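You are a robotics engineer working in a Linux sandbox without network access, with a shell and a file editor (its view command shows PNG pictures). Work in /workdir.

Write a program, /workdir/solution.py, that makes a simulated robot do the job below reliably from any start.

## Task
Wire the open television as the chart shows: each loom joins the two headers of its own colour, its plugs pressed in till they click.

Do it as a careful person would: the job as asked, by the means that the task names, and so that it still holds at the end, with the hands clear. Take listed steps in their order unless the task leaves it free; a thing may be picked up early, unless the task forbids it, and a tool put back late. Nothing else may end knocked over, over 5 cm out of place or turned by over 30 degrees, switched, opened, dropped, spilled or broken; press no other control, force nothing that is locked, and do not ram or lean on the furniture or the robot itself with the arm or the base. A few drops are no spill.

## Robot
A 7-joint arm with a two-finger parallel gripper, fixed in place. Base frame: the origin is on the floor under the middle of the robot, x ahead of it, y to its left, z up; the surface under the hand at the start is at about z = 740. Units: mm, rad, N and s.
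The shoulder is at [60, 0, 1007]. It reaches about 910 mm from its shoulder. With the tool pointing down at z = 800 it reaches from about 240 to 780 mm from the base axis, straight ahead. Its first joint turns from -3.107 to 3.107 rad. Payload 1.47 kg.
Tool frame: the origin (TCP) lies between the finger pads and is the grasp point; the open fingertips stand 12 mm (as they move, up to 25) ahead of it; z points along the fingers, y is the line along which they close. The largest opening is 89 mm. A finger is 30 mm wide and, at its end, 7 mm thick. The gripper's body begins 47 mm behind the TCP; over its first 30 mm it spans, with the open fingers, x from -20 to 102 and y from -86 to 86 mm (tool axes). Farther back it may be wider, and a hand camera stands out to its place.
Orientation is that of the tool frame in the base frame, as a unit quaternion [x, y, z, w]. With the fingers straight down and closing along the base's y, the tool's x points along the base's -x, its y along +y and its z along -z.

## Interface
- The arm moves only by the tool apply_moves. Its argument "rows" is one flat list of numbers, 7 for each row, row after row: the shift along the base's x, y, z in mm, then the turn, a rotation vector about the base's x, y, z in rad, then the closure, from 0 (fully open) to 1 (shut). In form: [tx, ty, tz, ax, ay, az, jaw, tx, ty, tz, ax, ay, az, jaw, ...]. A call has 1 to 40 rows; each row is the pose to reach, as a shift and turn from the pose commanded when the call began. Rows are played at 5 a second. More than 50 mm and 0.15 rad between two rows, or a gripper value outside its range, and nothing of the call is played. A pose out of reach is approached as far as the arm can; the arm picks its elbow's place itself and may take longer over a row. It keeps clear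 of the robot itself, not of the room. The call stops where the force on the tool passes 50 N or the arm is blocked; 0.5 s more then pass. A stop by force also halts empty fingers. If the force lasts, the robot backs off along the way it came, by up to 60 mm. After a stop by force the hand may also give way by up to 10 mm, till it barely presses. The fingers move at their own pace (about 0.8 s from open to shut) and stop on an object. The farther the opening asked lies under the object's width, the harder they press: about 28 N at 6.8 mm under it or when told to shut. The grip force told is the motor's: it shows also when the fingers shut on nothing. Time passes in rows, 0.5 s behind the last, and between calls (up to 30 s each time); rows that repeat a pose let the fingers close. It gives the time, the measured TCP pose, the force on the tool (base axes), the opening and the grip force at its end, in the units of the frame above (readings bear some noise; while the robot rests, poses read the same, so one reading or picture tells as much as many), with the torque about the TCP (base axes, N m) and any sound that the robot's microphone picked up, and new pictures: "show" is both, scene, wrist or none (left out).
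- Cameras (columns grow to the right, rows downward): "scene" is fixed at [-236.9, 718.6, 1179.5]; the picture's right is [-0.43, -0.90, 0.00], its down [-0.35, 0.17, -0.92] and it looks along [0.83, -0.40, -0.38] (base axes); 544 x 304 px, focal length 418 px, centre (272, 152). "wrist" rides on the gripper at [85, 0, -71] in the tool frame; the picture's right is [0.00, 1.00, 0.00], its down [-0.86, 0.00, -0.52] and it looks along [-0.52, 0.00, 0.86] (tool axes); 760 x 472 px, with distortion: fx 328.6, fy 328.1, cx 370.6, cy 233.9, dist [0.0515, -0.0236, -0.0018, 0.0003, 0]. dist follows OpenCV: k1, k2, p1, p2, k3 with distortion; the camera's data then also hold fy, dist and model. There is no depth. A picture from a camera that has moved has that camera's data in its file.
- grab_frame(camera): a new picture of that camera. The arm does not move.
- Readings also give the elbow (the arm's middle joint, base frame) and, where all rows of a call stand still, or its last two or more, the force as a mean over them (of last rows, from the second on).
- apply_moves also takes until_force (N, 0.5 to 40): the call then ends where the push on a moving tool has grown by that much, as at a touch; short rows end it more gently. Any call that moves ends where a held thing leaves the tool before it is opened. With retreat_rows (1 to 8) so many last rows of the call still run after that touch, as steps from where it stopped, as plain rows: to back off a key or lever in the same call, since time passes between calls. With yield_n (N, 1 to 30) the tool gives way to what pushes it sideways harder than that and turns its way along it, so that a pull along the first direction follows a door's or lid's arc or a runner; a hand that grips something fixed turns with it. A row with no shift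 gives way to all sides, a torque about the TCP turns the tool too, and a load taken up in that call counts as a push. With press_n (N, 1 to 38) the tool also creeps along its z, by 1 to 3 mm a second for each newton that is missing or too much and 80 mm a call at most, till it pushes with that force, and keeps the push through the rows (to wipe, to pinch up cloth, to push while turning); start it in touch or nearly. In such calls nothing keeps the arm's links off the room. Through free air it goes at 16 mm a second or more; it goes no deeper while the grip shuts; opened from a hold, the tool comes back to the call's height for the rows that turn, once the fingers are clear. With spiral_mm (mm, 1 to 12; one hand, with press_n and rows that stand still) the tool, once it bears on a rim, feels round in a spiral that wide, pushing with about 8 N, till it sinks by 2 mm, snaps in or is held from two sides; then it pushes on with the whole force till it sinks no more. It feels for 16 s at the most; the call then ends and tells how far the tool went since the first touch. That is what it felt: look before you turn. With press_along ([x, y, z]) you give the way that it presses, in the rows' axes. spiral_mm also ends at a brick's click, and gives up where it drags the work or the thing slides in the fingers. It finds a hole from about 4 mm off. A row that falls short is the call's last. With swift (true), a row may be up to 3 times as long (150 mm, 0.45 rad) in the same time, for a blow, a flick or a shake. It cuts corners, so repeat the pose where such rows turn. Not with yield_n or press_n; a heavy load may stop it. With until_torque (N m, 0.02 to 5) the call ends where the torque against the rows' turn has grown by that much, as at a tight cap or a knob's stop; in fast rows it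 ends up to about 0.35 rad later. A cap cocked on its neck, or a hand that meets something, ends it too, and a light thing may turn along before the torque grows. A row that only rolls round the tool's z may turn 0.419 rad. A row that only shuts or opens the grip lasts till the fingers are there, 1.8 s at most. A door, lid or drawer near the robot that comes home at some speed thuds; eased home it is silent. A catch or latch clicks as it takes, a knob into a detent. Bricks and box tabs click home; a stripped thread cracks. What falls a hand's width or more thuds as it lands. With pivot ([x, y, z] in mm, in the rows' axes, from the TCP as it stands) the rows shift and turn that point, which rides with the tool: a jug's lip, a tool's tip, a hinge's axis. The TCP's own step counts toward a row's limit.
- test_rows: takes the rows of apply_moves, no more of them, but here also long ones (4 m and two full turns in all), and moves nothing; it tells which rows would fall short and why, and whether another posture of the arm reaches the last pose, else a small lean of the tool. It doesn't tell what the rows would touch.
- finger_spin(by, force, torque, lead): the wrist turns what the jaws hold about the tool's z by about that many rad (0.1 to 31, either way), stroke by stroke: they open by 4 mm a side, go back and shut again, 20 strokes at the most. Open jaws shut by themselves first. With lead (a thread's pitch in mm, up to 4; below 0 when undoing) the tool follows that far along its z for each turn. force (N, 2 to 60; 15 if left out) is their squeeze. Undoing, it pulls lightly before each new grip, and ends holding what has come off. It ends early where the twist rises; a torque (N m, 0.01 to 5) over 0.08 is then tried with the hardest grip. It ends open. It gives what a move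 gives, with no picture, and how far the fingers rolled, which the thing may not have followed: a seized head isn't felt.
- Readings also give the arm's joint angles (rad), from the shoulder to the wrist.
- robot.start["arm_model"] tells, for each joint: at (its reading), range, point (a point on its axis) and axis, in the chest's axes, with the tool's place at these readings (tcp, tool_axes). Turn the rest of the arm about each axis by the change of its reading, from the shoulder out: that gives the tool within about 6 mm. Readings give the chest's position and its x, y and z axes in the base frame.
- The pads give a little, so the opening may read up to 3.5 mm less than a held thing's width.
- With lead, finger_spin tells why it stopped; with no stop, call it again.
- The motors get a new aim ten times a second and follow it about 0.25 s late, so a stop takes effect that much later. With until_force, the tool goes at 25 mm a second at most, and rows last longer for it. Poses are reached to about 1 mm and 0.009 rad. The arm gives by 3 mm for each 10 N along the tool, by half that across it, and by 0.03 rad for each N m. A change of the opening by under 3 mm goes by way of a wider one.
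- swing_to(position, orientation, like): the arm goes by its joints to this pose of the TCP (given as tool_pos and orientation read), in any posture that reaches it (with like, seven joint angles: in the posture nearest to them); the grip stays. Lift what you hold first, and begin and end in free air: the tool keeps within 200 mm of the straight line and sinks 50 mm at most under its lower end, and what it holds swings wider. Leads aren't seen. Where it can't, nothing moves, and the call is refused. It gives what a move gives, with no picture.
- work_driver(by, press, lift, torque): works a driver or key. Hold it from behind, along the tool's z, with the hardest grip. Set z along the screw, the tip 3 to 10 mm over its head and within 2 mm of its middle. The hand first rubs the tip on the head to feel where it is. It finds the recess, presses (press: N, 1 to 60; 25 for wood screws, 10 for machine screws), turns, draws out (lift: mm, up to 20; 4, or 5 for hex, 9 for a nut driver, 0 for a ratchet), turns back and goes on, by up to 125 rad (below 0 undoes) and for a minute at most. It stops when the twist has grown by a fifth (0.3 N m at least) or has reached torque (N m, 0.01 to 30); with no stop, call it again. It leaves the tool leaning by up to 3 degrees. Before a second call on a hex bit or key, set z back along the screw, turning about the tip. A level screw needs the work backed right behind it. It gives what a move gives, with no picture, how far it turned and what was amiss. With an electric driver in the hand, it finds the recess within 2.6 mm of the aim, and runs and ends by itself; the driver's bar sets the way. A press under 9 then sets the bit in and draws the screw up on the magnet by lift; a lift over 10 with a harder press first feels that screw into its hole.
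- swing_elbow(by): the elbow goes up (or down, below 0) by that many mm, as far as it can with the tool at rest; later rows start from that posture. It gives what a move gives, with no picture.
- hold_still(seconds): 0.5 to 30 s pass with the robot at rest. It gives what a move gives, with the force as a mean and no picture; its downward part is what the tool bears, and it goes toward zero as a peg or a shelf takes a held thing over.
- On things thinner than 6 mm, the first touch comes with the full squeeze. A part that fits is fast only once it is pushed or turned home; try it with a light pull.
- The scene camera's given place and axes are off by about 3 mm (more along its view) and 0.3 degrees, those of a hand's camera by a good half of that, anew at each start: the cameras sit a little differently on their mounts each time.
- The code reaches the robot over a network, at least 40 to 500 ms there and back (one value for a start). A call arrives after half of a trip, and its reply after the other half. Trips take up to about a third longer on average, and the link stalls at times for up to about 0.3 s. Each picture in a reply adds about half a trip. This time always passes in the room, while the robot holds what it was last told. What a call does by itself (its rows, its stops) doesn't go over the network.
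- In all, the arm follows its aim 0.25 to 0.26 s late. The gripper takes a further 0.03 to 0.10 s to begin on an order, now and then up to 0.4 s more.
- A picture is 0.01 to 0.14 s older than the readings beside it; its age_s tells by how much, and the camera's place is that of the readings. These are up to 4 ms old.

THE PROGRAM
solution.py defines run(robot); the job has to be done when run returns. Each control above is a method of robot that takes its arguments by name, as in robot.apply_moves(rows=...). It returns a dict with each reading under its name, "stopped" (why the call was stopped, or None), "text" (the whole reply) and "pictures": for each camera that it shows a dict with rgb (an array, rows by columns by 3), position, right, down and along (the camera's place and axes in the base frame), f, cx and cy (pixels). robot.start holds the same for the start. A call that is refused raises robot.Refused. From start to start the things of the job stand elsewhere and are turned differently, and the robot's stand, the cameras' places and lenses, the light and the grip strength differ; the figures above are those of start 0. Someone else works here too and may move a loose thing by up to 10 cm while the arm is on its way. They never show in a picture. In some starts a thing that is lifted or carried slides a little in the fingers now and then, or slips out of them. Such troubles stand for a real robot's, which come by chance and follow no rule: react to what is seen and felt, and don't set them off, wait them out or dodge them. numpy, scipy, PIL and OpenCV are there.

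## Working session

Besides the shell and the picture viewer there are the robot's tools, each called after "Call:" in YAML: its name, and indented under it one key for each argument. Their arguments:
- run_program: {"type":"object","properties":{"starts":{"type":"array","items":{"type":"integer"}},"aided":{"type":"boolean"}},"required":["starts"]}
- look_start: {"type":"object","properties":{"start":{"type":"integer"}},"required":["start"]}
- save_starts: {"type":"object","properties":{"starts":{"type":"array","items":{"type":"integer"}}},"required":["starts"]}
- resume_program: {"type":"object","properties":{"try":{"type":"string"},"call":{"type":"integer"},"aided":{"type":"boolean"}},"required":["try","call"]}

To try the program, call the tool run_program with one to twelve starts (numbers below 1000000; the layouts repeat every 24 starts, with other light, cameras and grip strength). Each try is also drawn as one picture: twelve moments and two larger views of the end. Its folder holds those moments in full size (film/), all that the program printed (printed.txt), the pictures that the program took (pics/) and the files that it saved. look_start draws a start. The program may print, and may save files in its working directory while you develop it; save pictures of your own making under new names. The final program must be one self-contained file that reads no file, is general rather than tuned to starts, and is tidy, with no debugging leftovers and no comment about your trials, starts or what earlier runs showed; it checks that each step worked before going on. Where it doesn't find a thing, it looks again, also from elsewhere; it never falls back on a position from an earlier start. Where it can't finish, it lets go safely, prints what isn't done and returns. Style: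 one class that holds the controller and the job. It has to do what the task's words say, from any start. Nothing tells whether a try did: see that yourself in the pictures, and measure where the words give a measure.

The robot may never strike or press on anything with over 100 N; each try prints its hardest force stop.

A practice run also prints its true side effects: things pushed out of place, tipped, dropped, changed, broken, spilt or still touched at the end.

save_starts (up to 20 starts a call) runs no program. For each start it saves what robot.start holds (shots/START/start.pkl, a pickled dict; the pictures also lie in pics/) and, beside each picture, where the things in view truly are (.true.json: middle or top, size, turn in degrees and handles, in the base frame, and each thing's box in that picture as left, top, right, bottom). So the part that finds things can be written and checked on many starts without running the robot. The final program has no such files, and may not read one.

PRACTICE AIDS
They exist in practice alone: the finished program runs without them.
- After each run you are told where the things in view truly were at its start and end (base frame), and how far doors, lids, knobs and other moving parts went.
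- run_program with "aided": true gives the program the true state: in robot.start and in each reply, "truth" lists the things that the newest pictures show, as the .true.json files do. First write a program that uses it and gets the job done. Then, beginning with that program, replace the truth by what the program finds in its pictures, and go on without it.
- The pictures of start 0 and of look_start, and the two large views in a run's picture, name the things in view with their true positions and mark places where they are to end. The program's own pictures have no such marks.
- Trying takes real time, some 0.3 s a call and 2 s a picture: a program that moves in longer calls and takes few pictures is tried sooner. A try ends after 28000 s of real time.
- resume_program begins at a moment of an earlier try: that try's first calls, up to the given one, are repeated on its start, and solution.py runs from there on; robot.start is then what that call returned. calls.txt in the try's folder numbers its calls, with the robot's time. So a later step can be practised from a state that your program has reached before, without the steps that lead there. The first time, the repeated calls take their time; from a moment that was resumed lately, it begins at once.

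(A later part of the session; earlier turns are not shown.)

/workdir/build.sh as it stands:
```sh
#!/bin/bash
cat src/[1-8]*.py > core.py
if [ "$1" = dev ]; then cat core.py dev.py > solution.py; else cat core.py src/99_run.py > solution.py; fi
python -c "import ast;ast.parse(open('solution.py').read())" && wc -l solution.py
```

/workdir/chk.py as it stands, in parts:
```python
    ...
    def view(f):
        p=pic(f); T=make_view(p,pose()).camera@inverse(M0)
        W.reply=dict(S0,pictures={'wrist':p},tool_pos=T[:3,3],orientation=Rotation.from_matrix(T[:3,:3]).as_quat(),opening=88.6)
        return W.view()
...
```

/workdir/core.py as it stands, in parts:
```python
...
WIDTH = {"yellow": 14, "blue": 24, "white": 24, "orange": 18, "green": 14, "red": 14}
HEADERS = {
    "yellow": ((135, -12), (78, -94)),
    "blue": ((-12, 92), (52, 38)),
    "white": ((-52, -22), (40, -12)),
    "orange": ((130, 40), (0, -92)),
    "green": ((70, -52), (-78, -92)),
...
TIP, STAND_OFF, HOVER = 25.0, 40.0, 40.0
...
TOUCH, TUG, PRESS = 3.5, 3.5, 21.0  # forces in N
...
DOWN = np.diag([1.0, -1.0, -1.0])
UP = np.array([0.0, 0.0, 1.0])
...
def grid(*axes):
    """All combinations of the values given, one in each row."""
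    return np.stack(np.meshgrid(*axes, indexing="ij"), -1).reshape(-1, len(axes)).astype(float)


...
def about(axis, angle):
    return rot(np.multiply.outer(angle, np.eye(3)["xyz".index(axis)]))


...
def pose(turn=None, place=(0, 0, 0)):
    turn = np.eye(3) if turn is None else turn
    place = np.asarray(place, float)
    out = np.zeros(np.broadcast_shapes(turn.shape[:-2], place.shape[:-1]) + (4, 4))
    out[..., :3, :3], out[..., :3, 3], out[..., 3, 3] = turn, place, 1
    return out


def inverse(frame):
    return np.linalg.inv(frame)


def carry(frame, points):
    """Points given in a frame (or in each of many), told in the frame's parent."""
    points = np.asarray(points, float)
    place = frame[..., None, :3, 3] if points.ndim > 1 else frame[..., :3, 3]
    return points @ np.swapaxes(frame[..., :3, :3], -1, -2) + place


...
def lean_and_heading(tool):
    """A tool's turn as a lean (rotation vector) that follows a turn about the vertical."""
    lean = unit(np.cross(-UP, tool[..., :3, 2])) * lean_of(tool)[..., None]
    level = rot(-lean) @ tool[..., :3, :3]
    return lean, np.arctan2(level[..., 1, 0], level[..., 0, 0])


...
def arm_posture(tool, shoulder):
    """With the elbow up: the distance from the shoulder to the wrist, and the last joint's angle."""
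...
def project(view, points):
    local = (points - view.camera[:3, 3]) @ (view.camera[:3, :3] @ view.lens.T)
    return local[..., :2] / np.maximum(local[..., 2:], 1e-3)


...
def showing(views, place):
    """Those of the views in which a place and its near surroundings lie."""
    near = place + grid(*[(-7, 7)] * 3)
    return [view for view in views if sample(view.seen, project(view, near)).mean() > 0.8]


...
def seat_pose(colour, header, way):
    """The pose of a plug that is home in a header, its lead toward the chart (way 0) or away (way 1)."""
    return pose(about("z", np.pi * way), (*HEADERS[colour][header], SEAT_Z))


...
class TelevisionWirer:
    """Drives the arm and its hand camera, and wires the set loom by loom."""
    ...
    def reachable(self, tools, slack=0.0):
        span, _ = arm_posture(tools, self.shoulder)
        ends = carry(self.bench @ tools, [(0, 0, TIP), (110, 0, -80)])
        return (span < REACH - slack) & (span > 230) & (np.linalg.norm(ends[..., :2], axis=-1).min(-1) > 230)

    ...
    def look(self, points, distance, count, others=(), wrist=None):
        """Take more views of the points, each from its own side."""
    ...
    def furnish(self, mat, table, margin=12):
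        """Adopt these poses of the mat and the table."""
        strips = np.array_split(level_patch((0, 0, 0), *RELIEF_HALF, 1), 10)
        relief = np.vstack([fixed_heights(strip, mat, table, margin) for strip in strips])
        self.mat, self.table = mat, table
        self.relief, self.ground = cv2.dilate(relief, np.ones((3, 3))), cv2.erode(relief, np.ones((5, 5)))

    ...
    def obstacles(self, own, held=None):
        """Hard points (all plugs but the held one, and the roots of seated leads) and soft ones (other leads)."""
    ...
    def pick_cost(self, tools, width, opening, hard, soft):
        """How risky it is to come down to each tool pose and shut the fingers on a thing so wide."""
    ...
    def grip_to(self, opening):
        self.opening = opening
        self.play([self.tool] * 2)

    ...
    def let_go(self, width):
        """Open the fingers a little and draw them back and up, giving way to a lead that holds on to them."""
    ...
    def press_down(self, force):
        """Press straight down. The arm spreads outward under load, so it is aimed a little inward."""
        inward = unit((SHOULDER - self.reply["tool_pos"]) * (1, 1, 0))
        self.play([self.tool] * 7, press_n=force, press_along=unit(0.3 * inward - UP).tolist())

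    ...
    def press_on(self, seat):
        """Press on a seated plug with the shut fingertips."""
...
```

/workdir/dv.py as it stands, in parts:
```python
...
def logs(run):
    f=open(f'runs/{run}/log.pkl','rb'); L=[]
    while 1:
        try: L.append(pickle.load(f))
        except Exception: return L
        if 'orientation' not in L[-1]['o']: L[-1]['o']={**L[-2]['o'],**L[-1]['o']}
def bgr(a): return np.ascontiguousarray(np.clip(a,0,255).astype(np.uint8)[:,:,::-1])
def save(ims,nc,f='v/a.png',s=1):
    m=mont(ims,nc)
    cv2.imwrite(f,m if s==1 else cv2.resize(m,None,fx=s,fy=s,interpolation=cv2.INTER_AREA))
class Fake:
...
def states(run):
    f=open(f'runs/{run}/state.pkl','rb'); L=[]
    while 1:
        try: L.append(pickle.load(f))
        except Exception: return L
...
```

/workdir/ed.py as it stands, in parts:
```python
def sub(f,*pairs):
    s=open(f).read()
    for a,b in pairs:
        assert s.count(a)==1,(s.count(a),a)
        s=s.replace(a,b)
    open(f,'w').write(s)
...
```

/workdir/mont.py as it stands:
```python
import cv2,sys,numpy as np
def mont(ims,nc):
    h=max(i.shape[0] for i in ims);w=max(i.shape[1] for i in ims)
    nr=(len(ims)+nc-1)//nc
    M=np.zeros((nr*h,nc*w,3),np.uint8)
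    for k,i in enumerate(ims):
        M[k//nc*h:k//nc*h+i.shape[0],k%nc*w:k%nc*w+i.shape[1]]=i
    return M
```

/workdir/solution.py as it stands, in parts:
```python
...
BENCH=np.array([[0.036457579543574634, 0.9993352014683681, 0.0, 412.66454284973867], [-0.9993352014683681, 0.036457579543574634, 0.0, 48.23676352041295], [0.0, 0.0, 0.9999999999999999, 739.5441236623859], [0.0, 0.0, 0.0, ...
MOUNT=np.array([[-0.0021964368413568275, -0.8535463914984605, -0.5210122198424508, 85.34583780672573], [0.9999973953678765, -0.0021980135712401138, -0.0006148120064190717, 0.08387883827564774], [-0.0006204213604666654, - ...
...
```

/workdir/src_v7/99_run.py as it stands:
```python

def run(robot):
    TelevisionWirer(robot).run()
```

Call:
resume_program:
  try: "024_start317"
  call: 417
  aided: true

```text
start 317: the program crashed; ended at 1496 s after 0 calls; force stops 0; side effects: none; picture: runs/025_start317/film.png
truly, at the start (base frame, mm): white loom middle [428.0, 253.0, 760.0]; white loom plug middle [410.0, 304.0, 757.0], turned 131.0 degrees; white loom plug middle [459.0, 276.0, 757.0], turned -140.0 degrees; red loom middle [430.0, -224.0, 753.0]; blue loom middle [430.0, 372.0, 754.0]; blue loom plug middle [400.0, 321.0, 757.0], turned 55.0 degrees; blue loom plug middle [428.0, 427.0, 757.0], turned -113.0 degrees; green loom middle [289.0, -186.0, 755.0]; yellow loom middle [556.0, 311.0, 756.0]; yellow loom plug middle [451.0, 318.0, 757.0], turned -91.0 degrees; yellow loom plug middle [636.0, 288.0, 750.0], turned -38.0 degrees; orange loom middle [561.0, -453.0, 752.0]; orange loom plug middle [524.0, -418.0, 750.0], turned -104.0 degrees; orange loom plug middle [533.0, -389.0, 758.0], turned 178.0 degrees; open television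 middle [412.0, 48.0, 763.0], turned -88.0 degrees
truly, at the end (base frame, mm): white loom middle [402.0, 72.0, 783.0]; white loom plug middle [403.0, 8.0, 777.0], turned -86.0 degrees; white loom plug middle [390.0, 100.0, 777.0], turned 91.0 degrees; red loom middle [501.0, 154.0, 773.0]; red loom plug middle [446.0, 102.0, 777.0], turned -89.0 degrees; red loom plug middle [500.0, 192.0, 777.0], turned 93.0 degrees; blue loom middle [474.0, 35.0, 778.0]; blue loom plug middle [505.0, 64.0, 777.0], turned -90.0 degrees; blue loom plug middle [453.0, -2.0, 777.0], turned 90.0 degrees; green loom middle [290.0, 43.0, 772.0]; green loom plug middle [319.0, 123.0, 777.0], turned 94.0 degrees; green loom plug middle [364.0, -23.0, 777.0], turned 91.0 degrees; yellow loom middle [374.0, -85.0, 777.0]; yellow loom plug middle [323.0, -33.0, 777.0], turned -91.0 degrees; yellow loom plug middle [406.0, -87.0, 777.0], turned 91.0 degrees; orange loom middle [388.0, -29.0, 790.0]
Traceback (most recent call last):
  File "solution.py", line 1703, in run
    W=TelevisionWirer(robot); W.bench=BENCH; W.furnish(pose(),pose(place=(0,19,0)))
  File "solution.py", line 850, in __init__
    self.mount = make_view(robot.start["pictures"]["wrist"], self.tool_in_base).camera
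                           ~~~~~~~~~~~~~~~~~~~~~~~^^^^^^^^^
KeyError: 'wrist'
```

```bash
cd /workdir && cat core.py /tmp/cal317.txt - > solution.py <<'EOF'
def run(robot):
    robot.start['pictures']=robot.grab_frame(camera='wrist')['pictures']
    W=TelevisionWirer(robot); W.bench=BENCH; W.mount=MOUNT; W.furnish(pose(),pose(place=(0,19,0)))
    seat=seat_pose('orange',1,0)
    def see(n):
      for k in range(n):
        W.look(carry(seat, grid(*[(-10, 10)] * 3)), 140, 1, W.views)
        print([t for t in W.reply['truth'] if 'orange loom plug' in str(t)])
    see(2)
    pd=W.press_down
    for f in (15,22,30):
        def p(_):
            print('touch',carry(W.tool,TIP*UP)); pd(f); print(f,carry(W.tool,TIP*UP),W.reply['wrist_force'],W.reply.get('heard'))
        W.press_down=p; W.press_on(seat); see(1)
EOF
```

```text
(no output)
```

Call:
resume_program:
  try: "024_start317"
  call: 417
  aided: true

```text
start 317: the program ran to its end; ended at 1509 s after 6 calls; force stops 0; side effects: none; picture: runs/026_start317/film.png
truly, at the start (base frame, mm): white loom middle [428.0, 253.0, 760.0]; white loom plug middle [410.0, 304.0, 757.0], turned 131.0 degrees; white loom plug middle [459.0, 276.0, 757.0], turned -140.0 degrees; red loom middle [430.0, -224.0, 753.0]; blue loom middle [430.0, 372.0, 754.0]; blue loom plug middle [400.0, 321.0, 757.0], turned 55.0 degrees; blue loom plug middle [428.0, 427.0, 757.0], turned -113.0 degrees; green loom middle [289.0, -186.0, 755.0]; yellow loom middle [556.0, 311.0, 756.0]; yellow loom plug middle [451.0, 318.0, 757.0], turned -91.0 degrees; yellow loom plug middle [636.0, 288.0, 750.0], turned -38.0 degrees; orange loom middle [561.0, -453.0, 752.0]; orange loom plug middle [524.0, -418.0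, 750.0], turned -104.0 degrees; orange loom plug middle [533.0, -389.0, 758.0], turned 178.0 degrees; open television middle [412.0, 48.0, 763.0], turned -88.0 degrees
truly, at the end (base frame, mm): white loom middle [402.0, 72.0, 783.0]; white loom plug middle [403.0, 8.0, 777.0], turned -86.0 degrees; white loom plug middle [390.0, 100.0, 777.0], turned 91.0 degrees; red loom middle [501.0, 154.0, 773.0]; red loom plug middle [446.0, 102.0, 777.0], turned -89.0 degrees; blue loom middle [474.0, 35.0, 778.0]; blue loom plug middle [505.0, 64.0, 777.0], turned -90.0 degrees; blue loom plug middle [453.0, -2.0, 777.0], turned 90.0 degrees; green loom middle [290.0, 43.0, 772.0]; green loom plug middle [319.0, 123.0, 777.0], turned 94.0 degrees; green loom plug middle [364.0, -23.0, 777.0], turned 91.0 degrees; yellow loom middle [374.0, -85.0, 777.0]; yellow loom plug middle [323.0, -33.0, 777.0], turned -91.0 degrees; yellow loom plug middle [406.0, -87.0, 777.0], turned 91.0 degrees; orange loom middle [388.0, -29.0, 790.0]; orange loom plug middle [321.0, 43.0, 779.0], turned -90.0 degrees
[{'name': 'orange loom plug', 'centre': [321.0, 43.0, 779.0], 'size': [18.0, 9.0, 20.0], 'yaw': -90.0, 'tilt': 11, 'foot_top_z': [767.0, 790.0]}]
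[{'name': 'orange loom plug', 'centre': [321.0, 43.0, 779.0], 'size': [18.0, 9.0, 20.0], 'yaw': -90.0, 'tilt': 11, 'foot_top_z': [767.0, 790.0]}, {'name': 'orange loom plug', 'centre': [458.0, -80.0, 777.0], 'size': [18.0, 9.0, 20.0], 'yaw': -88.0, 'tilt': 0, 'foot_top_z': [767.0, 787.0]}]
[{'name': 'orange loom plug', 'centre': [321.0, 43.0, 779.0], 'size': [18.0, 9.0, 20.0], 'yaw': -90.0, 'tilt': 11, 'foot_top_z': [767.0, 790.0]}, {'name': 'orange loom plug', 'centre': [458.0, -80.0, 777.0], 'size': [18.0, 9.0, 20.0], 'yaw': -88.0, 'tilt': 0, 'foot_top_z': [767.0, 787.0]}]
[{'name': 'orange loom plug', 'centre': [321.0, 43.0, 779.0], 'size': [18.0, 9.0, 20.0], 'yaw': -90.0, 'tilt': 11, 'foot_top_z': [767.0, 790.0]}, {'name': 'orange loom plug', 'centre': [458.0, -80.0, 777.0], 'size': [18.0, 9.0, 20.0], 'yaw': -88.0, 'tilt': 0, 'foot_top_z': [767.0, 787.0]}]
[{'name': 'orange loom plug', 'centre': [321.0, 43.0, 779.0], 'size': [18.0, 9.0, 20.0], 'yaw': -90.0, 'tilt': 11, 'foot_top_z': [767.0, 790.0]}]
```

```bash
cd /workdir && ./build.sh; sed -n 240,295p runs/024_start317/calls.txt | awk '{printf "%s:%s%s ", $1,$2,($4=="apply_moves"?"":"("$4")")}'; echo; cat > /tmp/q.py <<'EOF'
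from dv import *
from core import *
import core
exec(open('/tmp/cal317.txt').read())
W=core.TelevisionWirer(Fake(logs('023_start240')[0]['o'])); W.bench=BENCH; W.furnish(pose(),pose(place=(0,19,0)))
for c in WIDTH:
  for h in (0,1):
    seat=seat_pose(c,h,0)
    tools = seat @ pose(about("z", np.arange(12) * np.pi / 6) @ DOWN, (TIP + 10) * UP)
    print(c,h,carry(BENCH,seat[:3,3]),arm_posture(tools,W.shoulder)[0][0].round(),arm_posture(tools@pose(place=(0,0,-40)),W.shoulder)[0][0].round(),W.reachable(tools).astype(int),np.isfinite(W.pick_cost(tools,0,0,np.empty((0,3)),np.empty((0,3)))).sum())
EOF
./py /tmp/q.py; N=6 ./py chk.py runs/023_* runs/022_* runs/021_* 2>&1 | grep -v unseen
```

```text
1701 solution.py
240:916.9 241:918.2 242:926.3 243:927.9 244:929.7 245:933.0 246:935.1 247:936.8 248:941.3 249:943.1 250:945.5 251:948.9 252:957.2 253:959.6 254:962.8 255:969.4(swing_to) 256:970.9 257:972.5 258:972.7(grab_frame) 259:974.5 260:976.4 261:977.7 262:985.8 263:1004.4 264:1008.5 265:1010.0 266:1011.9 267:1016.0 268:1018.1 269:1019.8 270:1024.3 271:1026.3 272:1028.9 273:1032.7 274:1039.6(swing_to) 275:1043.3 276:1045.0 277:1045.2(grab_frame) 278:1047.1 279:1049.1 280:1050.6 281:1057.5 282:1059.0 283:1060.9 284:1064.1 285:1066.2 286:1067.9 287:1072.4 288:1074.3 289:1077.2 290:1081.5 291:1089.2(swing_to) 292:1091.3 293:1094.2 294:1097.4 295:1103.5 
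yellow 0 [405.59 -87.11 776.54] 285.0 295.0 [1 1 1 1 1 1 1 1 1 1 1 1] 12
yellow 1 [321.57 -33.14 776.54] 195.0 209.0 [0 0 0 0 0 0 0 0 0 0 0 0] 0
blue 0 [504.17  63.58 776.54] 376.0 384.0 [1 1 1 1 1 1 1 1 1 1 1 1] 12
blue 1 [452.54  -2.34 776.54] 321.0 330.0 [1 1 1 1 1 1 1 1 1 1 1 1] 12
white 0 [388.78  99.4  776.54] 272.0 283.0 [1 1 1 1 1 1 1 1 1 1 1 1] 12
white 1 [402.13   7.83 776.54] 271.0 282.0 [1 1 1 1 1 1 1 1 1 1 1 1] 12
orange 0 [457.38 -80.22 776.54] 333.0 342.0 [1 1 1 1 1 1 1 1 1 1 1 1] 12
orange 1 [320.73  44.88 776.54] 195.0 210.0 [0 0 0 0 0 0 0 0 0 0 0 0] 0
green 0 [363.25 -23.61 776.54] 234.0 246.0 [1 1 1 1 1 1 1 1 1 1 1 1] 12
green 1 [317.88 122.83 776.54] 216.0 229.0 [0 0 0 0 0 0 0 0 0 0 0 0] 0
red 0 [499.5  191.5  776.54] 407.0 414.0 [1 1 1 1 1 1 1 1 1 1 1 1] 12
red 1 [444.75 101.44 776.54] 326.0 335.0 [1 1 1 1 1 1 1 1 1 1 1 1] 12
runs/023_start240 True tv moved 1.1 others dz med 0.0 sd 0.3 n6 orange [([0.2, 0.2, 0.5], 0.39), ([0.0, -0.5, -0.3], 0.38)]
runs/023_start246 True tv moved 1.0 others dz med 0.2 sd 0.2 n6 orange [([0.4, -0.2, -0.1], 0.51), ([0.1, -0.1, -0.0], 0.46)]
runs/023_start255 True tv moved 1.0 others dz med 0.1 sd 0.2 n7 orange [([0.1, -0.2, -0.1], 0.46), ([-0.2, -0.4, -0.0], 0.48)]
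runs/023_start259 True tv moved 1.6 others dz med 0.2 sd 0.2 n5 orange [([1.0, -0.4, -0.7], 0.37), ([0.1, -0.6, 0.1], 0.39)]
runs/023_start260 True tv moved 1.0 others dz med 0.2 sd 0.3 n7 orange [([1.0, 0.1, -0.2], 0.55), ([0.4, -0.4, -0.1], 0.42)]
runs/023_start261 True tv moved 1.5 others dz med -0.3 sd 0.2 n10 orange [([-0.2, -0.0, -0.7], 0.53), ([0.1, -0.7, -0.6], 0.57)]
runs/023_start262 True tv moved 0.5 others dz med 0.4 sd 0.3 n6 orange [([0.5, 0.0, 0.4], 0.5), ([0.2, 0.1, 0.3], 0.48)]
runs/023_start263 True tv moved 1.0 others dz med 0.5 sd 0.2 n6 orange [([0.4, -0.1, 0.4], 0.45), ([0.7, -0.3, 0.7], 0.3)]
runs/023_start283 True tv moved 1.1 others dz med -0.0 sd 0.3 n7 orange [([0.2, -0.1, -0.7], 0.48), ([0.4, -0.8, -0.5], 0.44)]
runs/022_start100 True tv moved 1.0 others dz med 0.1 sd 0.2 n8 orange [([0.7, 0.5, -0.5], 0.65), ([0.1, 0.2, 0.3], 0.49)]
runs/022_start105 True tv moved 1.1 others dz med 0.2 sd 0.3 n5 orange [([0.3, 0.5, -0.3], 0.54), ([0.5, 0.7, 0.4], 0.5)]
runs/022_start107 True tv moved 1.0 others dz med 0.0 sd 0.1 n6 orange [([0.2, 0.1, -0.4], 0.57), ([0.3, -0.3, -0.1], 0.51)]
runs/022_start108 True tv moved 1.6 others dz med -0.1 sd 0.3 n7 orange [([0.6, -0.3, -0.2], 0.49), ([0.1, -0.8, -0.3], 0.45)]
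runs/022_start109 True tv moved 1.1 others dz med 0.2 sd 0.4 n6 orange [([0.4, -0.1, 0.0], 0.49), ([-0.3, -0.4, -0.6], 0.44)]
runs/022_start110 True tv moved 0.5 others dz med 0.2 sd 0.3 n8 orange [([-0.1, 0.3, 0.4], 0.58), ([0.1, -0.5, 0.3], 0.3)]
runs/022_start122 True tv moved 1.6 others dz med -0.0 sd 0.2 n6 orange [([-0.2, -0.1, -0.1], 0.51), ([-0.4, -0.5, 0.0], 0.52)]
runs/022_start139 True tv moved 1.0 others dz med 0.3 sd 0.2 n6 orange [([0.2, 0.3, 0.2], 0.49), ([0.4, -0.4, -0.1], 0.46)]
runs/022_start146 True tv moved 1.0 others dz med -0.0 sd 0.3 n8 orange [([0.4, -0.3, -0.0], 0.51), ([0.3, -0.3, 0.1], 0.52)]
runs/022_start163 True tv moved 1.1 others dz med -0.1 sd 0.5 n7 orange [([0.0, 0.1, -0.4], 0.57), ([-0.5, -0.3, -0.2], 0.52)]
runs/022_start97 True tv moved 1.1 others dz med 0.1 sd 0.2 n3 orange [([0.7, 0.5, -0.8], 0.45), ([-0.5, 0.3, 0.0], 0.31)]
runs/022_start99 True tv moved 1.0 others dz med 0.0 sd 0.6 n8 orange [([0.5, -0.7, -0.9], 0.46), ([0.0, -0.6, -0.2], 0.45)]
runs/021_start101 True tv moved 1.0 others dz med 0.3 sd 0.1 n5 orange [([0.1, 0.1, 0.1], 0.44), ([0.1, 0.4, 0.1], 0.42)]
runs/021_start103 True tv moved 1.0 others dz med 0.3 sd 0.3 n3 orange [([0.7, 0.3, -0.7], 0.44), ([0.1, -1.0, -0.4], 0.47)]
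runs/021_start104 True tv moved 0.7 others dz med 0.4 sd 0.2 n8 orange [([-0.3, -0.1, 0.1], 0.49), ([-0.1, 0.2, 0.2], 0.45)]
runs/021_start106 True tv moved 8.2 others dz med 0.2 sd 0.1 n5 orange [([0.8, 0.4, -0.4], 0.46), ([0.2, 0.1, -0.1], 0.43)]
runs/021_start112 True tv moved 1.1 others dz med -0.5 sd 0.3 n5 orange [([0.6, 0.4, -0.3], 0.47), ([0.4, 0.1, -0.7], 0.31)]
runs/021_start113 True tv moved 1.0 others dz med -0.3 sd 0.2 n7 orange [([0.5, 0.3, -0.7], 0.47), ([0.3, 0.2, -0.5], 0.49)]
runs/021_start114 True tv moved 1.0 others dz med 0.2 sd 0.2 n7 orange [([0.1, 0.2, -0.4], 0.46), ([-0.0, -0.6, 0.1], 0.5)]
runs/021_start115 True tv moved 1.6 others dz med 0.2 sd 0.4 n4 orange [([0.1, 0.1, -1.7], -0.01), ([0.9, -0.5, -2.0], -0.04)]
runs/021_start128 True tv moved 1.0 others dz med 0.0 sd 0.3 n5 orange [([0.4, -0.9, -0.0], 0.48), ([0.1, 0.1, -0.1], 0.56)]
runs/021_start130 True tv moved 1.0 others dz med 0.1 sd 0.2 n7 orange [([0.7, -0.2, -0.7], 0.5), ([0.9, -0.6, -0.3], 0.46)]
runs/021_start137 True tv moved 1.0 others dz med -0.0 sd 0.2 n4 orange [([0.8, 0.3, -0.3], 0.48), ([0.5, 0.8, -0.1], 0.45)]
runs/021_start98 True tv moved 1.1 others dz med -0.1 sd 0.6 n7 orange [([0.6, 0.1, -0.7], 0.48), ([0.0, -0.3, 0.0], 0.37)]
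```

```bash
cd /workdir && grep grab runs/024_start317/calls.txt | tr '\n' ';'; cat > /tmp/q.py <<'EOF'
from dv import *
ims=[]
for n in (261,264,278,279,280,283,295,296,297,298,299,300,304,318,319,321):
    im=cv2.resize(cv2.imread(f'runs/024_start317/pics/{n}_wrist.png'),None,fx=.5,fy=.5,interpolation=cv2.INTER_AREA); cv2.putText(im,str(n),(2,16),0,.6,(255,255,255),2); ims.append(im)
save(ims,4)
EOF
./py /tmp/q.py
```

```text
18 92.8 s grab_frame;39 169.5 s grab_frame;59 238.8 s grab_frame;77 306.4 s grab_frame;96 365.2 s grab_frame;120 492.8 s grab_frame;153 603.8 s grab_frame;199 769.1 s grab_frame;220 847.1 s grab_frame;238 913.1 s grab_frame;258 972.7 s grab_frame;277 1045.2 s grab_frame;297 1105.3 s grab_frame;323 1226.2 s grab_frame;357 1346.1 s grab_frame;
```

View /workdir/v/a.png

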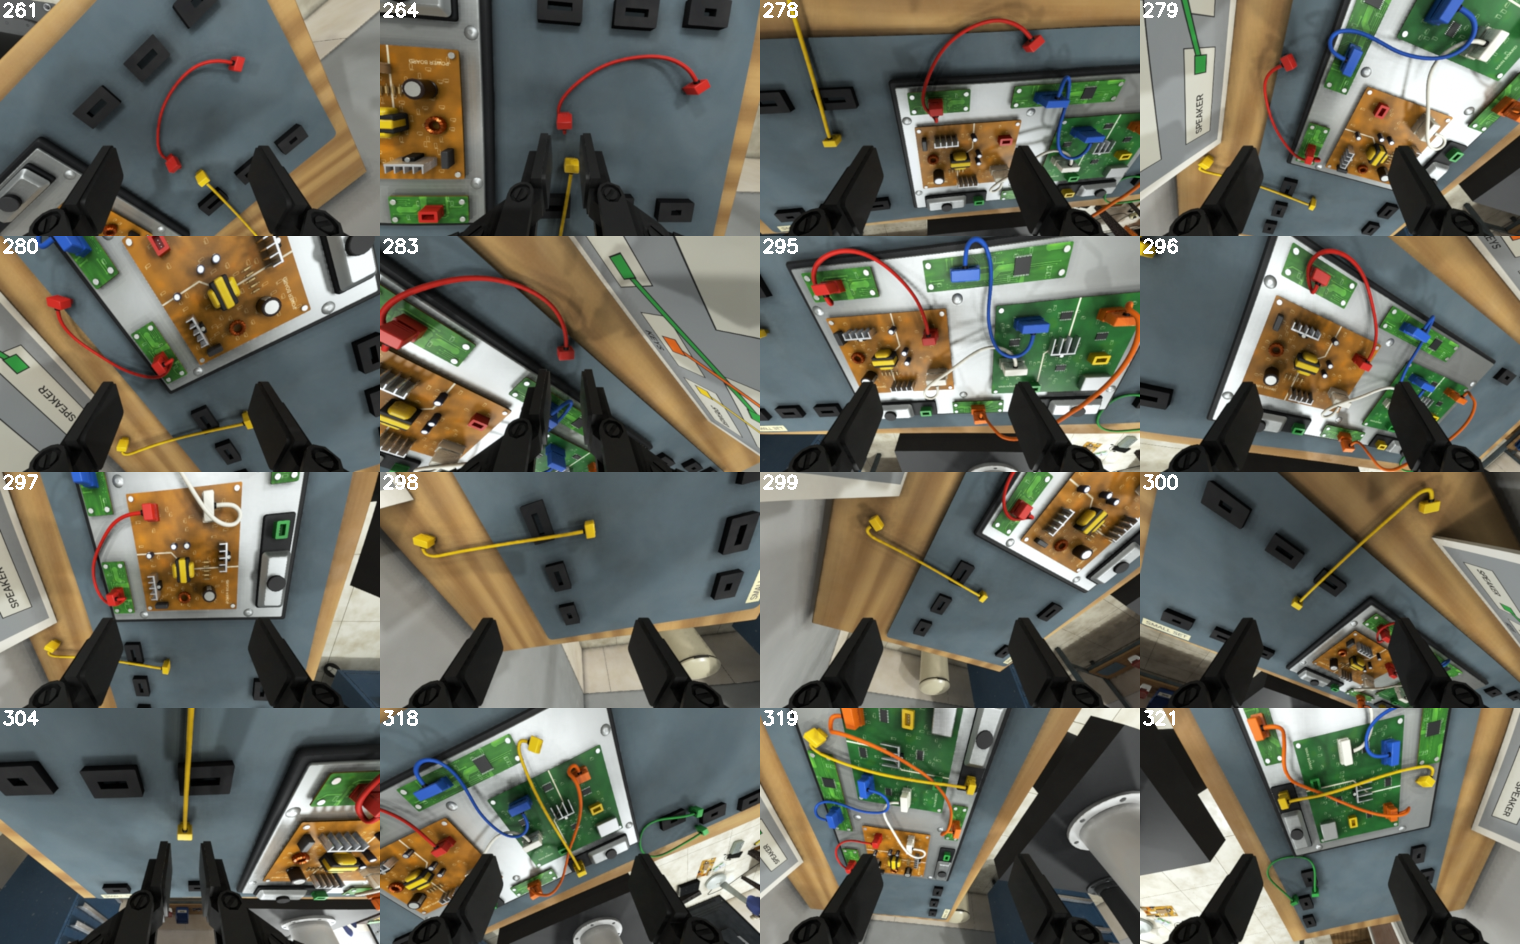

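```bash
cd /workdir && cat > /tmp/q.py <<'EOF'
import sys; sys.argv=['x','runs/024_start317']
exec(open('chk.py').read())
seat=seat_pose('orange',1,0); ims=[]
for f in fs:
    n=int(os.path.basename(f)[:3])
    if not 145<n<345: continue
    v=view(f)
    if not showing([v],seat[:3,3]): continue
    dist=np.linalg.norm(v.camera[:3,3]-seat[:3,3])
    if dist>330: continue
    u=project(v,seat[:3,3]); k=328/dist*40
    im=cv2.resize(cv2.getRectSubPix(bgr(v.rgb),(int(2*k),)*2,tuple(map(float,u))),(180,180),interpolation=cv2.INTER_CUBIC)
    cv2.putText(im,str(n),(2,14),0,.5,(255,0,255),2); ims.append(im)
save(ims,8)
EOF
./py /tmp/q.py; sed -n 150,218p runs/024_start317/calls.txt | awk '{printf "%s:%s%s ", $1,$2,($4=="apply_moves"?"":"("$4")")}'
```

```text
runs/024_start317 True tv moved 1.0 others dz med 0.0 sd 0.7 n7 orange [([-0.3, 0.1, -0.4], 0.43), ([1.7, 0.3, 1.0], 0.49)]
150:593.9 151:601.9 152:603.6 153:603.8(grab_frame) 154:605.7 155:607.5 156:609.0 157:622.0 158:631.0 159:633.1 160:634.4 161:638.9 162:641.4 163:644.2 164:648.0 165:650.4 166:654.0 167:659.5 168:662.7 169:676.1 170:677.8 171:679.2 172:681.3 173:682.8 174:687.2 175:688.9 176:690.2 177:694.6 178:698.0 179:702.2 180:706.0 181:708.4 182:712.1 183:720.3 184:722.0 185:723.5 186:725.5 187:726.8 188:732.2 189:734.3 190:735.5 191:740.1 192:744.2 193:746.8 194:750.1 195:752.5 196:756.8 197:767.2 198:768.9 199:769.1(grab_frame) 200:770.9 201:773.0 202:774.4 203:786.8 204:788.4 205:790.2 206:797.3 207:799.4 208:801.5 209:804.8 210:808.6 211:810.7 212:813.5 213:817.4 214:829.4 215:832.5 216:834.7(swing_to) 217:837.4 218:845.3 
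```

View /workdir/v/a.png

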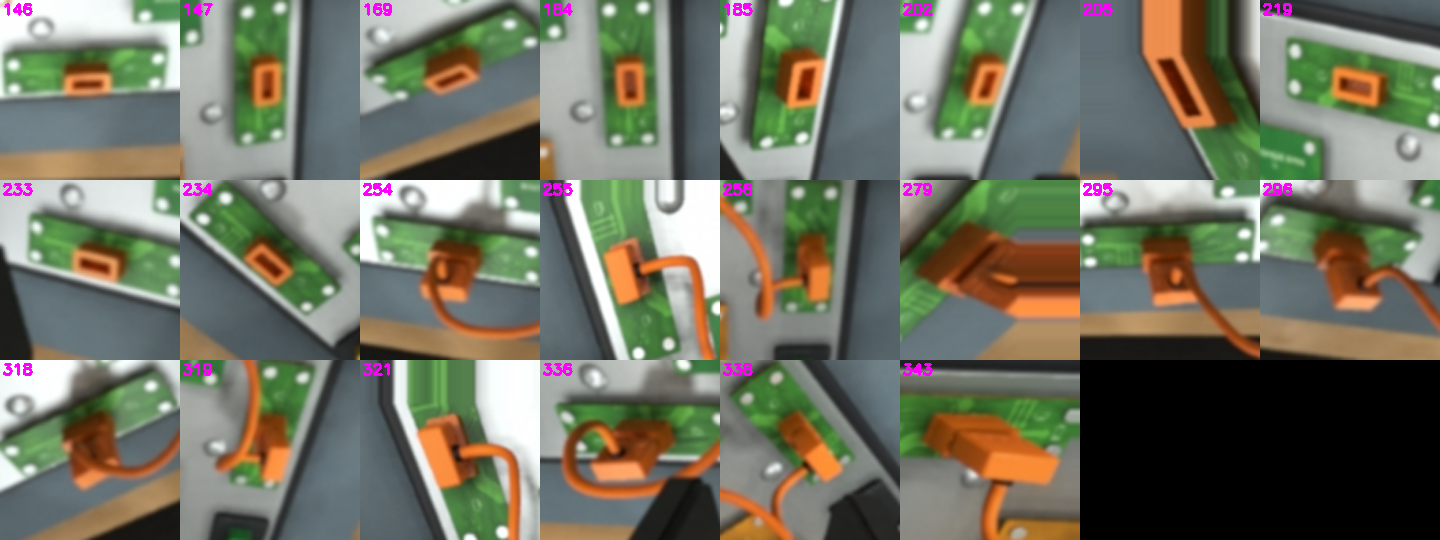

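```bash
cd /workdir && cat > /tmp/e.py <<'EOF'
from ed import *
sub('src/75_act.py', ("""        tools = seat @ pose(about("z", np.arange(12) * np.pi / 6) @ DOWN, (TIP + 10) * UP)
        hard, soft = self.obstacles(None, seat)
        costs = (self.pick_cost(tools, 0, 0, hard[:0], np.vstack([hard, soft]))
""", """        heading, lean = grid(np.arange(12) * np.pi / 6, (0, -0.2, 0.2, -0.4, 0.4)).T
        tools = (seat @ pose(about("z", heading) @ DOWN @ about("x", lean), 10 * UP)
                 @ pose(place=np.outer(np.sign(lean), (0, -6, 0)) - TIP * UP))
        hard, soft = self.obstacles(None, seat)
        costs = (self.pick_cost(tools, 0, 0, hard[:0], np.vstack([hard, soft])) + 20 * abs(lean)
"""))
EOF
./py /tmp/e.py; ./build.sh; cat core.py /tmp/cal317.txt - > solution.py <<'EOF'
def run(robot):
    print(robot.start['text'])
    robot.start['pictures']=robot.grab_frame(camera='wrist')['pictures']
    W=TelevisionWirer(robot); W.bench=BENCH; W.mount=MOUNT; W.furnish(pose(),pose(place=(0,19,0))); W.opening=0
    seat=seat_pose('orange',1,0)
    def tr(tag,r=None):
        r=r or robot.grab_frame(camera='wrist')
        print(tag,carry(W.tool,TIP*UP).round(1),np.degrees(lean_and_heading(W.tool)[0]).round(),W.reply['wrist_force'],W.reply.get('heard'),[(t['centre'],t['yaw'],t['tilt'],t['foot_top_z']) for t in r['truth'] if t['name']=='orange loom plug' and t['centre'][0]<400])
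    tr('spiral'); W.press_down(PRESS); tr('press'); W.grip_to(25); tr('open'); W.let_go(18); tr('gone')
    def see():
        W.look(carry(seat, grid(*[(-10, 10)] * 3)), 140, 1, W.views); tr('look',W.reply)
    see()
    pd=W.press_down
    for f in (15,22,30):
        def p(_):
            tr('touch'); pd(f); tr('pressed %d'%f)
        W.press_down=p; W.press_on(seat); see()
EOF
```

```text
1703 solution.py
```

Call:
resume_program:
  try: "024_start317"
  call: 206
  aided: true

```text
start 317: the program ran to its end; ended at 848 s after 30 calls; force stops 0; side effects: none; picture: runs/027_start317/film.png
truly, at the start (base frame, mm): white loom middle [428.0, 253.0, 760.0]; white loom plug middle [410.0, 304.0, 757.0], turned 131.0 degrees; white loom plug middle [459.0, 276.0, 757.0], turned -140.0 degrees; red loom middle [430.0, -224.0, 753.0]; blue loom middle [430.0, 372.0, 754.0]; blue loom plug middle [400.0, 321.0, 757.0], turned 55.0 degrees; blue loom plug middle [428.0, 427.0, 757.0], turned -113.0 degrees; green loom middle [289.0, -186.0, 755.0]; yellow loom middle [556.0, 311.0, 756.0]; yellow loom plug middle [451.0, 318.0, 757.0], turned -91.0 degrees; yellow loom plug middle [636.0, 288.0, 750.0], turned -38.0 degrees; orange loom middle [561.0, -453.0, 752.0]; orange loom plug middle [524.0, -418.0, 750.0], turned -104.0 degrees; orange loom plug middle [533.0, -389.0, 758.0], turned 178.0 degrees; open television middle [412.0, 48.0, 763.0], turned -88.0 degrees
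truly, at the end (base frame, mm): white loom middle [401.0, 72.0, 784.0]; white loom plug middle [402.0, 8.0, 777.0], turned -86.0 degrees; white loom plug middle [389.0, 99.0, 777.0], turned 93.0 degrees; red loom middle [366.0, 350.0, 753.0]; blue loom middle [473.0, 34.0, 778.0]; blue loom plug middle [504.0, 64.0, 777.0], turned -90.0 degrees; blue loom plug middle [453.0, -2.0, 777.0], turned 91.0 degrees; green loom middle [289.0, -186.0, 755.0]; green loom plug middle [321.0, -238.0, 757.0], turned -7.0 degrees; green loom plug middle [276.0, -251.0, 757.0], turned 17.0 degrees; yellow loom middle [556.0, 311.0, 756.0]; orange loom middle [314.0, -10.0, 779.0]; orange loom plug middle [321.0, 45.0, 777.0], turned -89.0 degrees; orange loom plug middle [373.0, -66.0, 770.0], turned -86.0 degrees; open television middle [413.0, 48.0, 763.0], turned -88.0 degrees; job board middle [412.0, 48.0, 747.0], turned -88.0 degrees
.3
tool_pos: [342.8, 45.8, 793.1]
orientation: [0.941, 0.015, -0.339, 0.003]
wrist_force: [0.0, -0.3, 1.2]
mean force: [-1.26, 1.5, 7.16]
torque: [0.04, 0.0, -0.01]
opening: 18.2
grasp_force: 26.2
joint angles: [0.082, 0.278, 0.035, 2.279, 0.052, 1.274, 0.052]
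elbow: [190.1, 11.0, 1277.3]
joints allow a turn about the tool's z of: [3.142, -3.142]
the tool went since the first touch: [0.6, 0.5, -5.2]
chest position: [0.1, -0.0, 1007.1]
chest axes: [[1.0, 0.0, 0.0], [0.0, 1.0, 0.0], [0.0, 0.0, 1.0]]
heard: snap
stopped in row 5: it sank and bears again, or is held from two sides; the commanded pose is now the measured one
spiral [ -0.3 -85.8  34.3] [-40.   0.   0.] [0.0, -0.3, 1.2] snap [([321.0, 45.0, 777.0], -87.0, 2, [767.0, 787.0])]
press [ -0.1 -85.6  33.7] [-40.   0.   0.] [-1.7, -1.1, 23.3] None [([321.0, 45.0, 777.0], -87.0, 2, [767.0, 787.0])]
open [ -0.1 -85.7  34. ] [-40.   0.   0.] [-0.9, -0.8, 0.5] None [([321.0, 45.0, 777.0], -87.0, 2, [767.0, 787.0])]
gone [ 16.8 -85.7 108.4] [-8. 10.  0.] [0.3, 0.0, 0.5] pop [([315.0, 44.0, 780.0], -85.0, 35, [769.0, 792.0]), ([391.0, -54.0, 772.0], -23.0, 51, [762.0, 781.0])]
look [ -42.7 -136.5   90.8] [-18. -11.   0.] [0.2, -0.1, 0.0] None [([315.0, 44.0, 780.0], -85.0, 35, [769.0, 792.0]), ([391.0, -54.0, 772.0], -23.0, 51, [762.0, 781.0])]
look [ -32.  -109.9   79.4] [-9.  6.  0.] [-0.5, 0.0, 0.0] None [([321.0, 44.0, 781.0], -88.0, 5, [770.0, 792.0]), ([389.0, -54.0, 773.0], -28.0, 53, [761.0, 785.0])]
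touch [ -0.2 -96.8  53.7] [-11.   0.   0.] [0.1, -0.7, 4.1] None [([321.0, 43.0, 780.0], -90.0, 13, [768.0, 792.0]), ([387.0, -54.0, 774.0], -30.0, 51, [761.0, 787.0])]
pressed 22 [  0.9 -96.8  47.3] [-11.  -0.   0.] [-5.1, -4.1, 36.9] snap [([321.0, 45.0, 777.0], -88.0, 0, [767.0, 787.0]), ([378.0, -62.0, 776.0], -69.0, 35, [762.0, 789.0])]
look [ -79.4 -106.2   70.7] [-6.  0.  0.] [0.2, 0.8, 0.7] None [([321.0, 45.0, 777.0], -89.0, 0, [767.0, 787.0]), ([373.0, -67.0, 770.0], -85.0, 64, [762.0, 779.0])]
touch [ -2.7 -97.   50.2] [-10.   6.   0.] [0.1, -0.3, 2.0] None [([321.0, 45.0, 777.0], -89.0, 0, [767.0, 787.0]), ([372.0, -67.0, 770.0], -86.0, 68, [762.0, 778.0])]
pressed 30 [ -1.4 -95.3  46.8] [-9.  6.  0.] [-4.0, 0.5, 32.2] None [([321.0, 45.0, 777.0], -89.0, 2, [766.0, 787.0]), ([372.0, -67.0, 770.0], -86.0, 67, [762.0, 778.0])]
look [ -31.9 -165.4   97.4] [-12. -17.   0.] [0.1, -1.0, -0.2] None [([321.0, 45.0, 777.0], -89.0, 0, [767.0, 787.0]), ([373.0, -66.0, 770.0], -86.0, 66, [762.0, 778.0])]
```

```bash
cd /workdir && ./build.sh; cat > /tmp/q.py <<'EOF'
from dv import *
from core import *
import dv
out=[]
for r in sorted(glob.glob('runs/02[1-3]_*')):
    r=os.path.basename(r); L=logs(r); S=states(r)
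    i=0; res=[]
    while i<len(L):
        e=L[i]
        if 'press_on' in e['who'] and e['kw'].get('until_force'):
            b=[s for s in S if s['n']>=e['n']]; b=(b[0] if b else S[-1])['bench']
            def tip(o): return carry(inverse(b)@pose(Rotation.from_quat(o['orientation']).as_matrix(),o['tool_pos']),TIP*UP)
            t=tip(e['o']); c,h=min(((c,h) for c in WIDTH for h in (0,1)),key=lambda k:np.linalg.norm(t[:2]-HEADERS[k[0]][k[1]]))
            n=L[i+1]; pr='press_down' in n['who']
            res.append((r,e['n'],c,h,'press_all' in e['who'],pr,t[2],tip(n['o'])[2] if pr else np.nan,n['o']['wrist_force'][2],str(e['o'].get('heard') or '')+str(n['o'].get('heard') or '')))
        i+=1
    out+=res
    fin=[x for x in res if x[4]]
    print(r,len(fin),' '.join('%.1f%s'%(x[7],'*'*bool(x[9])) if x[5] else 'SKIP(%s%d %.0f)'%(x[2],x[3],x[6]) for x in fin),'| mid:',' '.join('%.1f>%.1f%s'%(x[6],x[7],'*'*bool(x[9])) for x in res if not x[4]),flush=True)
EOF
./py /tmp/q.py
```

```text
1703 solution.py
021_start101 9 47.6 46.3 46.7 46.1 46.1 46.4 46.4 46.6 46.2 | mid: 
021_start103 12 45.9 45.9 45.8 45.9 46.4 45.9 45.9 45.8 45.8 45.7 45.8 45.9 | mid: 48.1>45.7
021_start104 12 45.9 45.6 45.9 45.8 45.9 45.6 45.6 45.9 45.8 45.7 46.0 45.8 | mid: 48.4>45.8 49.8>45.9
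021_start106 12 45.9 46.0 45.9 45.9 46.2 46.1 46.0 46.0 46.0 45.8 46.0 46.0 | mid: 47.4>46.1 48.9>46.0
021_start112 12 46.2 46.1 46.4 46.4 46.3 46.4 46.1 46.3 46.3 46.3 46.2 46.3 | mid: 
021_start113 12 46.2 46.3 46.1 46.5 46.2 46.2 46.1 46.1 46.4 46.4 46.2 46.2 | mid: 47.2>46.4
021_start114 12 46.5 46.4 46.4 46.2 46.3 46.4 46.4 46.4 46.3 46.5 46.3 46.5 | mid: 48.3>46.4
021_start115 40 45.7 45.9 45.7 45.7 45.8 45.8 45.8 45.8 45.8 45.6 45.7 45.9 45.7 45.7 45.6 45.7 45.7 45.9 45.7 45.7 45.6 45.8 45.8 45.6 45.9 45.7 45.8 45.8 45.6 45.7 45.6 45.7 45.9 45.7 45.7 45.9 45.7 45.7 45.7 45.7 | mid: 47.8>45.8
021_start128 12 45.6 45.7 45.5 46.0 45.9 45.7 45.8 45.8 45.9 45.9 45.5 45.9 | mid: 49.1>45.9* 49.4>45.8
021_start130 12 46.1 46.2 46.3 46.3 46.4 46.3 46.2 46.1 46.1 46.2 46.3 46.3 | mid: 48.7>46.2 47.3>46.2
021_start137 12 46.4 46.6 46.8 46.7 46.6 46.7 46.8 46.7 46.6 46.6 46.7 46.5 | mid: 47.3>46.6 48.6>46.6 48.5>46.5
021_start98 23 45.7 45.6 45.7 45.8 45.6 45.7 45.7 45.7 45.7 45.8 45.6 45.7 45.9 45.6 45.8 45.5 45.7 45.9 45.6 45.7 45.7 45.8 45.6 | mid: 48.6>45.8
022_start100 12 46.5 46.4 46.4 46.5 46.6 46.5 46.4 46.2 46.3 46.3 46.5 46.6 | mid: 49.4>46.5 48.6>46.3
022_start105 12 46.3 46.2 46.1 46.1 46.2 46.3 46.1 46.2 46.2 46.2 46.1 46.2 | mid: 49.4>46.1 47.9>46.3
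022_start107 12 46.0 46.2 46.1 45.8 46.2 46.0 45.8 46.1 46.3 46.1 46.3 45.9 | mid: 
022_start108 12 46.0 46.0 46.0 46.1 46.2 46.0 46.2 46.3 45.8 45.8 46.1 46.1 | mid: 
022_start109 12 45.1 44.9 45.1 45.0 44.9 44.9 45.1 45.0 44.9 44.9 44.9 44.8 | mid: 
022_start110 0  | mid: 46.9>45.9
022_start122 12 45.9 46.2 46.0 45.9 46.0 46.0 46.1 45.9 46.0 46.0 46.1 46.0 | mid: 
022_start139 12 46.6 46.5 46.4 46.5 46.7 47.8 46.5 46.4 46.4 46.4 46.5 46.5 | mid: 49.2>46.4 51.3>46.8* 49.6>46.8*
022_start146 12 46.3 46.3 46.4 46.3 46.5 46.3 46.5 46.2 46.4 46.6 46.2 46.4 | mid: 49.2>46.3 48.8>46.3
022_start163 12 46.6 46.7 46.7 46.7 46.7 46.8 46.6 46.7 46.7 46.8 46.5 46.7 | mid: 47.1>46.7
022_start97 12 45.3 45.2 45.3 45.2 45.1 45.1 45.3 45.1 45.2 45.2 45.2 45.3 | mid: 
022_start99 12 46.4 46.6 46.5 46.4 46.6 46.4 46.6 46.5 46.5 46.5 46.5 46.5 | mid: 47.2>46.6
023_start240 10 45.8 45.5 45.4 45.7 45.8 45.6 45.5 45.7 45.5 45.5 | mid: 47.2>45.7
023_start246 12 45.9 45.9 45.9 46.1 46.0 45.9 46.0 46.2 46.2 45.8 45.8 46.1 | mid: 48.8>45.9
023_start255 12 46.5 46.6 46.4 46.4 46.6 46.5 46.6 46.6 46.6 46.5 46.6 46.7 | mid: 47.1>46.6
023_start259 12 46.6 46.6 46.7 46.6 46.7 46.5 46.5 48.1 46.7 46.4 46.5 46.5 | mid: 52.3>46.6*
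023_start260 12 46.0 46.1 45.9 46.0 46.0 45.9 46.0 46.0 46.1 47.2 46.3 45.9 | mid: 46.9>46.0
023_start261 12 45.3 45.2 45.4 45.6 45.4 45.5 45.3 45.4 45.3 45.4 45.5 45.4 | mid: 
023_start262 12 47.0 46.9 46.9 47.2 47.0 47.2 46.9 47.0 46.9 47.0 47.1 46.9 | mid: 
023_start263 12 46.0 45.9 45.9 45.8 45.9 45.8 45.9 46.0 45.9 45.9 46.0 45.9 | mid: 48.3>46.0 48.3>45.7
023_start283 12 46.3 46.2 46.3 46.2 46.4 46.5 46.5 46.1 46.3 46.0 46.3 46.2 | mid: 48.4>46.3 48.7>46.1
```

```bash
cd /workdir && cat > /tmp/probe.py <<'EOF'
np.set_printoptions(suppress=True,linewidth=200,precision=1)
def setup(robot):
    robot.start['pictures']=robot.grab_frame(camera='wrist')['pictures']
    W=TelevisionWirer(robot); W.bench=BENCH; W.mount=MOUNT; W.furnish(pose(),pose(place=(0,19,0))); W.opening=0
    note=W.note
    def nt(reply):
        note(reply); r=robot.grab_frame(camera='wrist')
        print(reply['time'],carry(W.tool,TIP*UP),np.degrees(lean_and_heading(W.tool)[0]).round(),np.array(W.reply['wrist_force'])@BENCH[:3,:3],reply['opening'],W.reply.get('heard'),(reply['stopped'] or '')[:18],[(t['centre'],t['yaw'],t['tilt']) for t in r['truth'] if t['name']=='orange loom plug' and t['centre'][0]<350])
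    W.note=nt
    return W
EOF
cat core.py /tmp/cal317.txt /tmp/probe.py - > solution.py <<'EOF'
def run(robot):
    W=setup(robot)
    W.press_down(PRESS); W.let_go(18)
EOF
```

```text
(no output)
```

Call:
resume_program:
  try: "024_start317"
  call: 206
  aided: true

```text
start 317: the program ran to its end; ended at 813 s after 11 calls; force stops 0; side effects: none; picture: runs/028_start317/film.png
truly, at the start (base frame, mm): white loom middle [428.0, 253.0, 760.0]; white loom plug middle [410.0, 304.0, 757.0], turned 131.0 degrees; white loom plug middle [459.0, 276.0, 757.0], turned -140.0 degrees; red loom middle [430.0, -224.0, 753.0]; blue loom middle [430.0, 372.0, 754.0]; blue loom plug middle [400.0, 321.0, 757.0], turned 55.0 degrees; blue loom plug middle [428.0, 427.0, 757.0], turned -113.0 degrees; green loom middle [289.0, -186.0, 755.0]; yellow loom middle [556.0, 311.0, 756.0]; yellow loom plug middle [451.0, 318.0, 757.0], turned -91.0 degrees; yellow loom plug middle [636.0, 288.0, 750.0], turned -38.0 degrees; orange loom middle [561.0, -453.0, 752.0]; orange loom plug middle [524.0, -418.0, 750.0], turned -104.0 degrees; orange loom plug middle [533.0, -389.0, 758.0], turned 178.0 degrees; open television middle [412.0, 48.0, 763.0], turned -88.0 degrees
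truly, at the end (base frame, mm): white loom middle [401.0, 72.0, 784.0]; white loom plug middle [402.0, 8.0, 777.0], turned -86.0 degrees; white loom plug middle [389.0, 99.0, 777.0], turned 93.0 degrees; red loom middle [366.0, 350.0, 753.0]; red loom plug middle [405.0, 307.0, 760.0], turned -84.0 degrees; blue loom middle [473.0, 34.0, 778.0]; blue loom plug middle [504.0, 64.0, 777.0], turned -90.0 degrees; blue loom plug middle [453.0, -2.0, 777.0], turned 91.0 degrees; green loom middle [289.0, -186.0, 755.0]; green loom plug middle [321.0, -238.0, 757.0], turned -7.0 degrees; green loom plug middle [276.0, -251.0, 757.0], turned 17.0 degrees; yellow loom middle [556.0, 311.0, 756.0]; orange loom middle [386.0, -22.0, 815.0]; orange loom plug middle [320.0, 45.0, 778.0], turned -88.0 degrees; orange loom plug middle [455.0, -79.0, 779.0], turned -89.0 degrees; open television middle [413.0, 48.0, 763.0], turned -88.0 degrees
800.8 [ -0.1 -85.7  33.7] [-40.   0.   0.] [ 1.  -1.  20.3] 18.2 None  [([321.0, 45.0, 777.0], -87.0, 2)]
803.2 [ -0.1 -85.7  33.9] [-40.   0.   0.] [ 0.1  0.9 -0.3] 25.2 None  [([321.0, 45.0, 777.0], -87.0, 2)]
805.9 [ -0.2 -71.5  54.5] [-40.   0.   0.] [-0.2 -0.3 -1. ] 24.6 None stopped in row 4:  [([320.0, 45.0, 778.0], -88.0, 9)]
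808.2 [-10.1 -85.2  55.6] [-26.   0.   0.] [ 0.1  0.9 -1.3] 45.2 None stopped in row 4:  [([319.0, 45.0, 778.0], -88.0, 13)]
812.9 [ -7.2 -65.5 108.7] [-10.  -7.   0.] [ 0.2 -0.3 -0.7] 45.2 None  [([320.0, 45.0, 778.0], -88.0, 8)]
```

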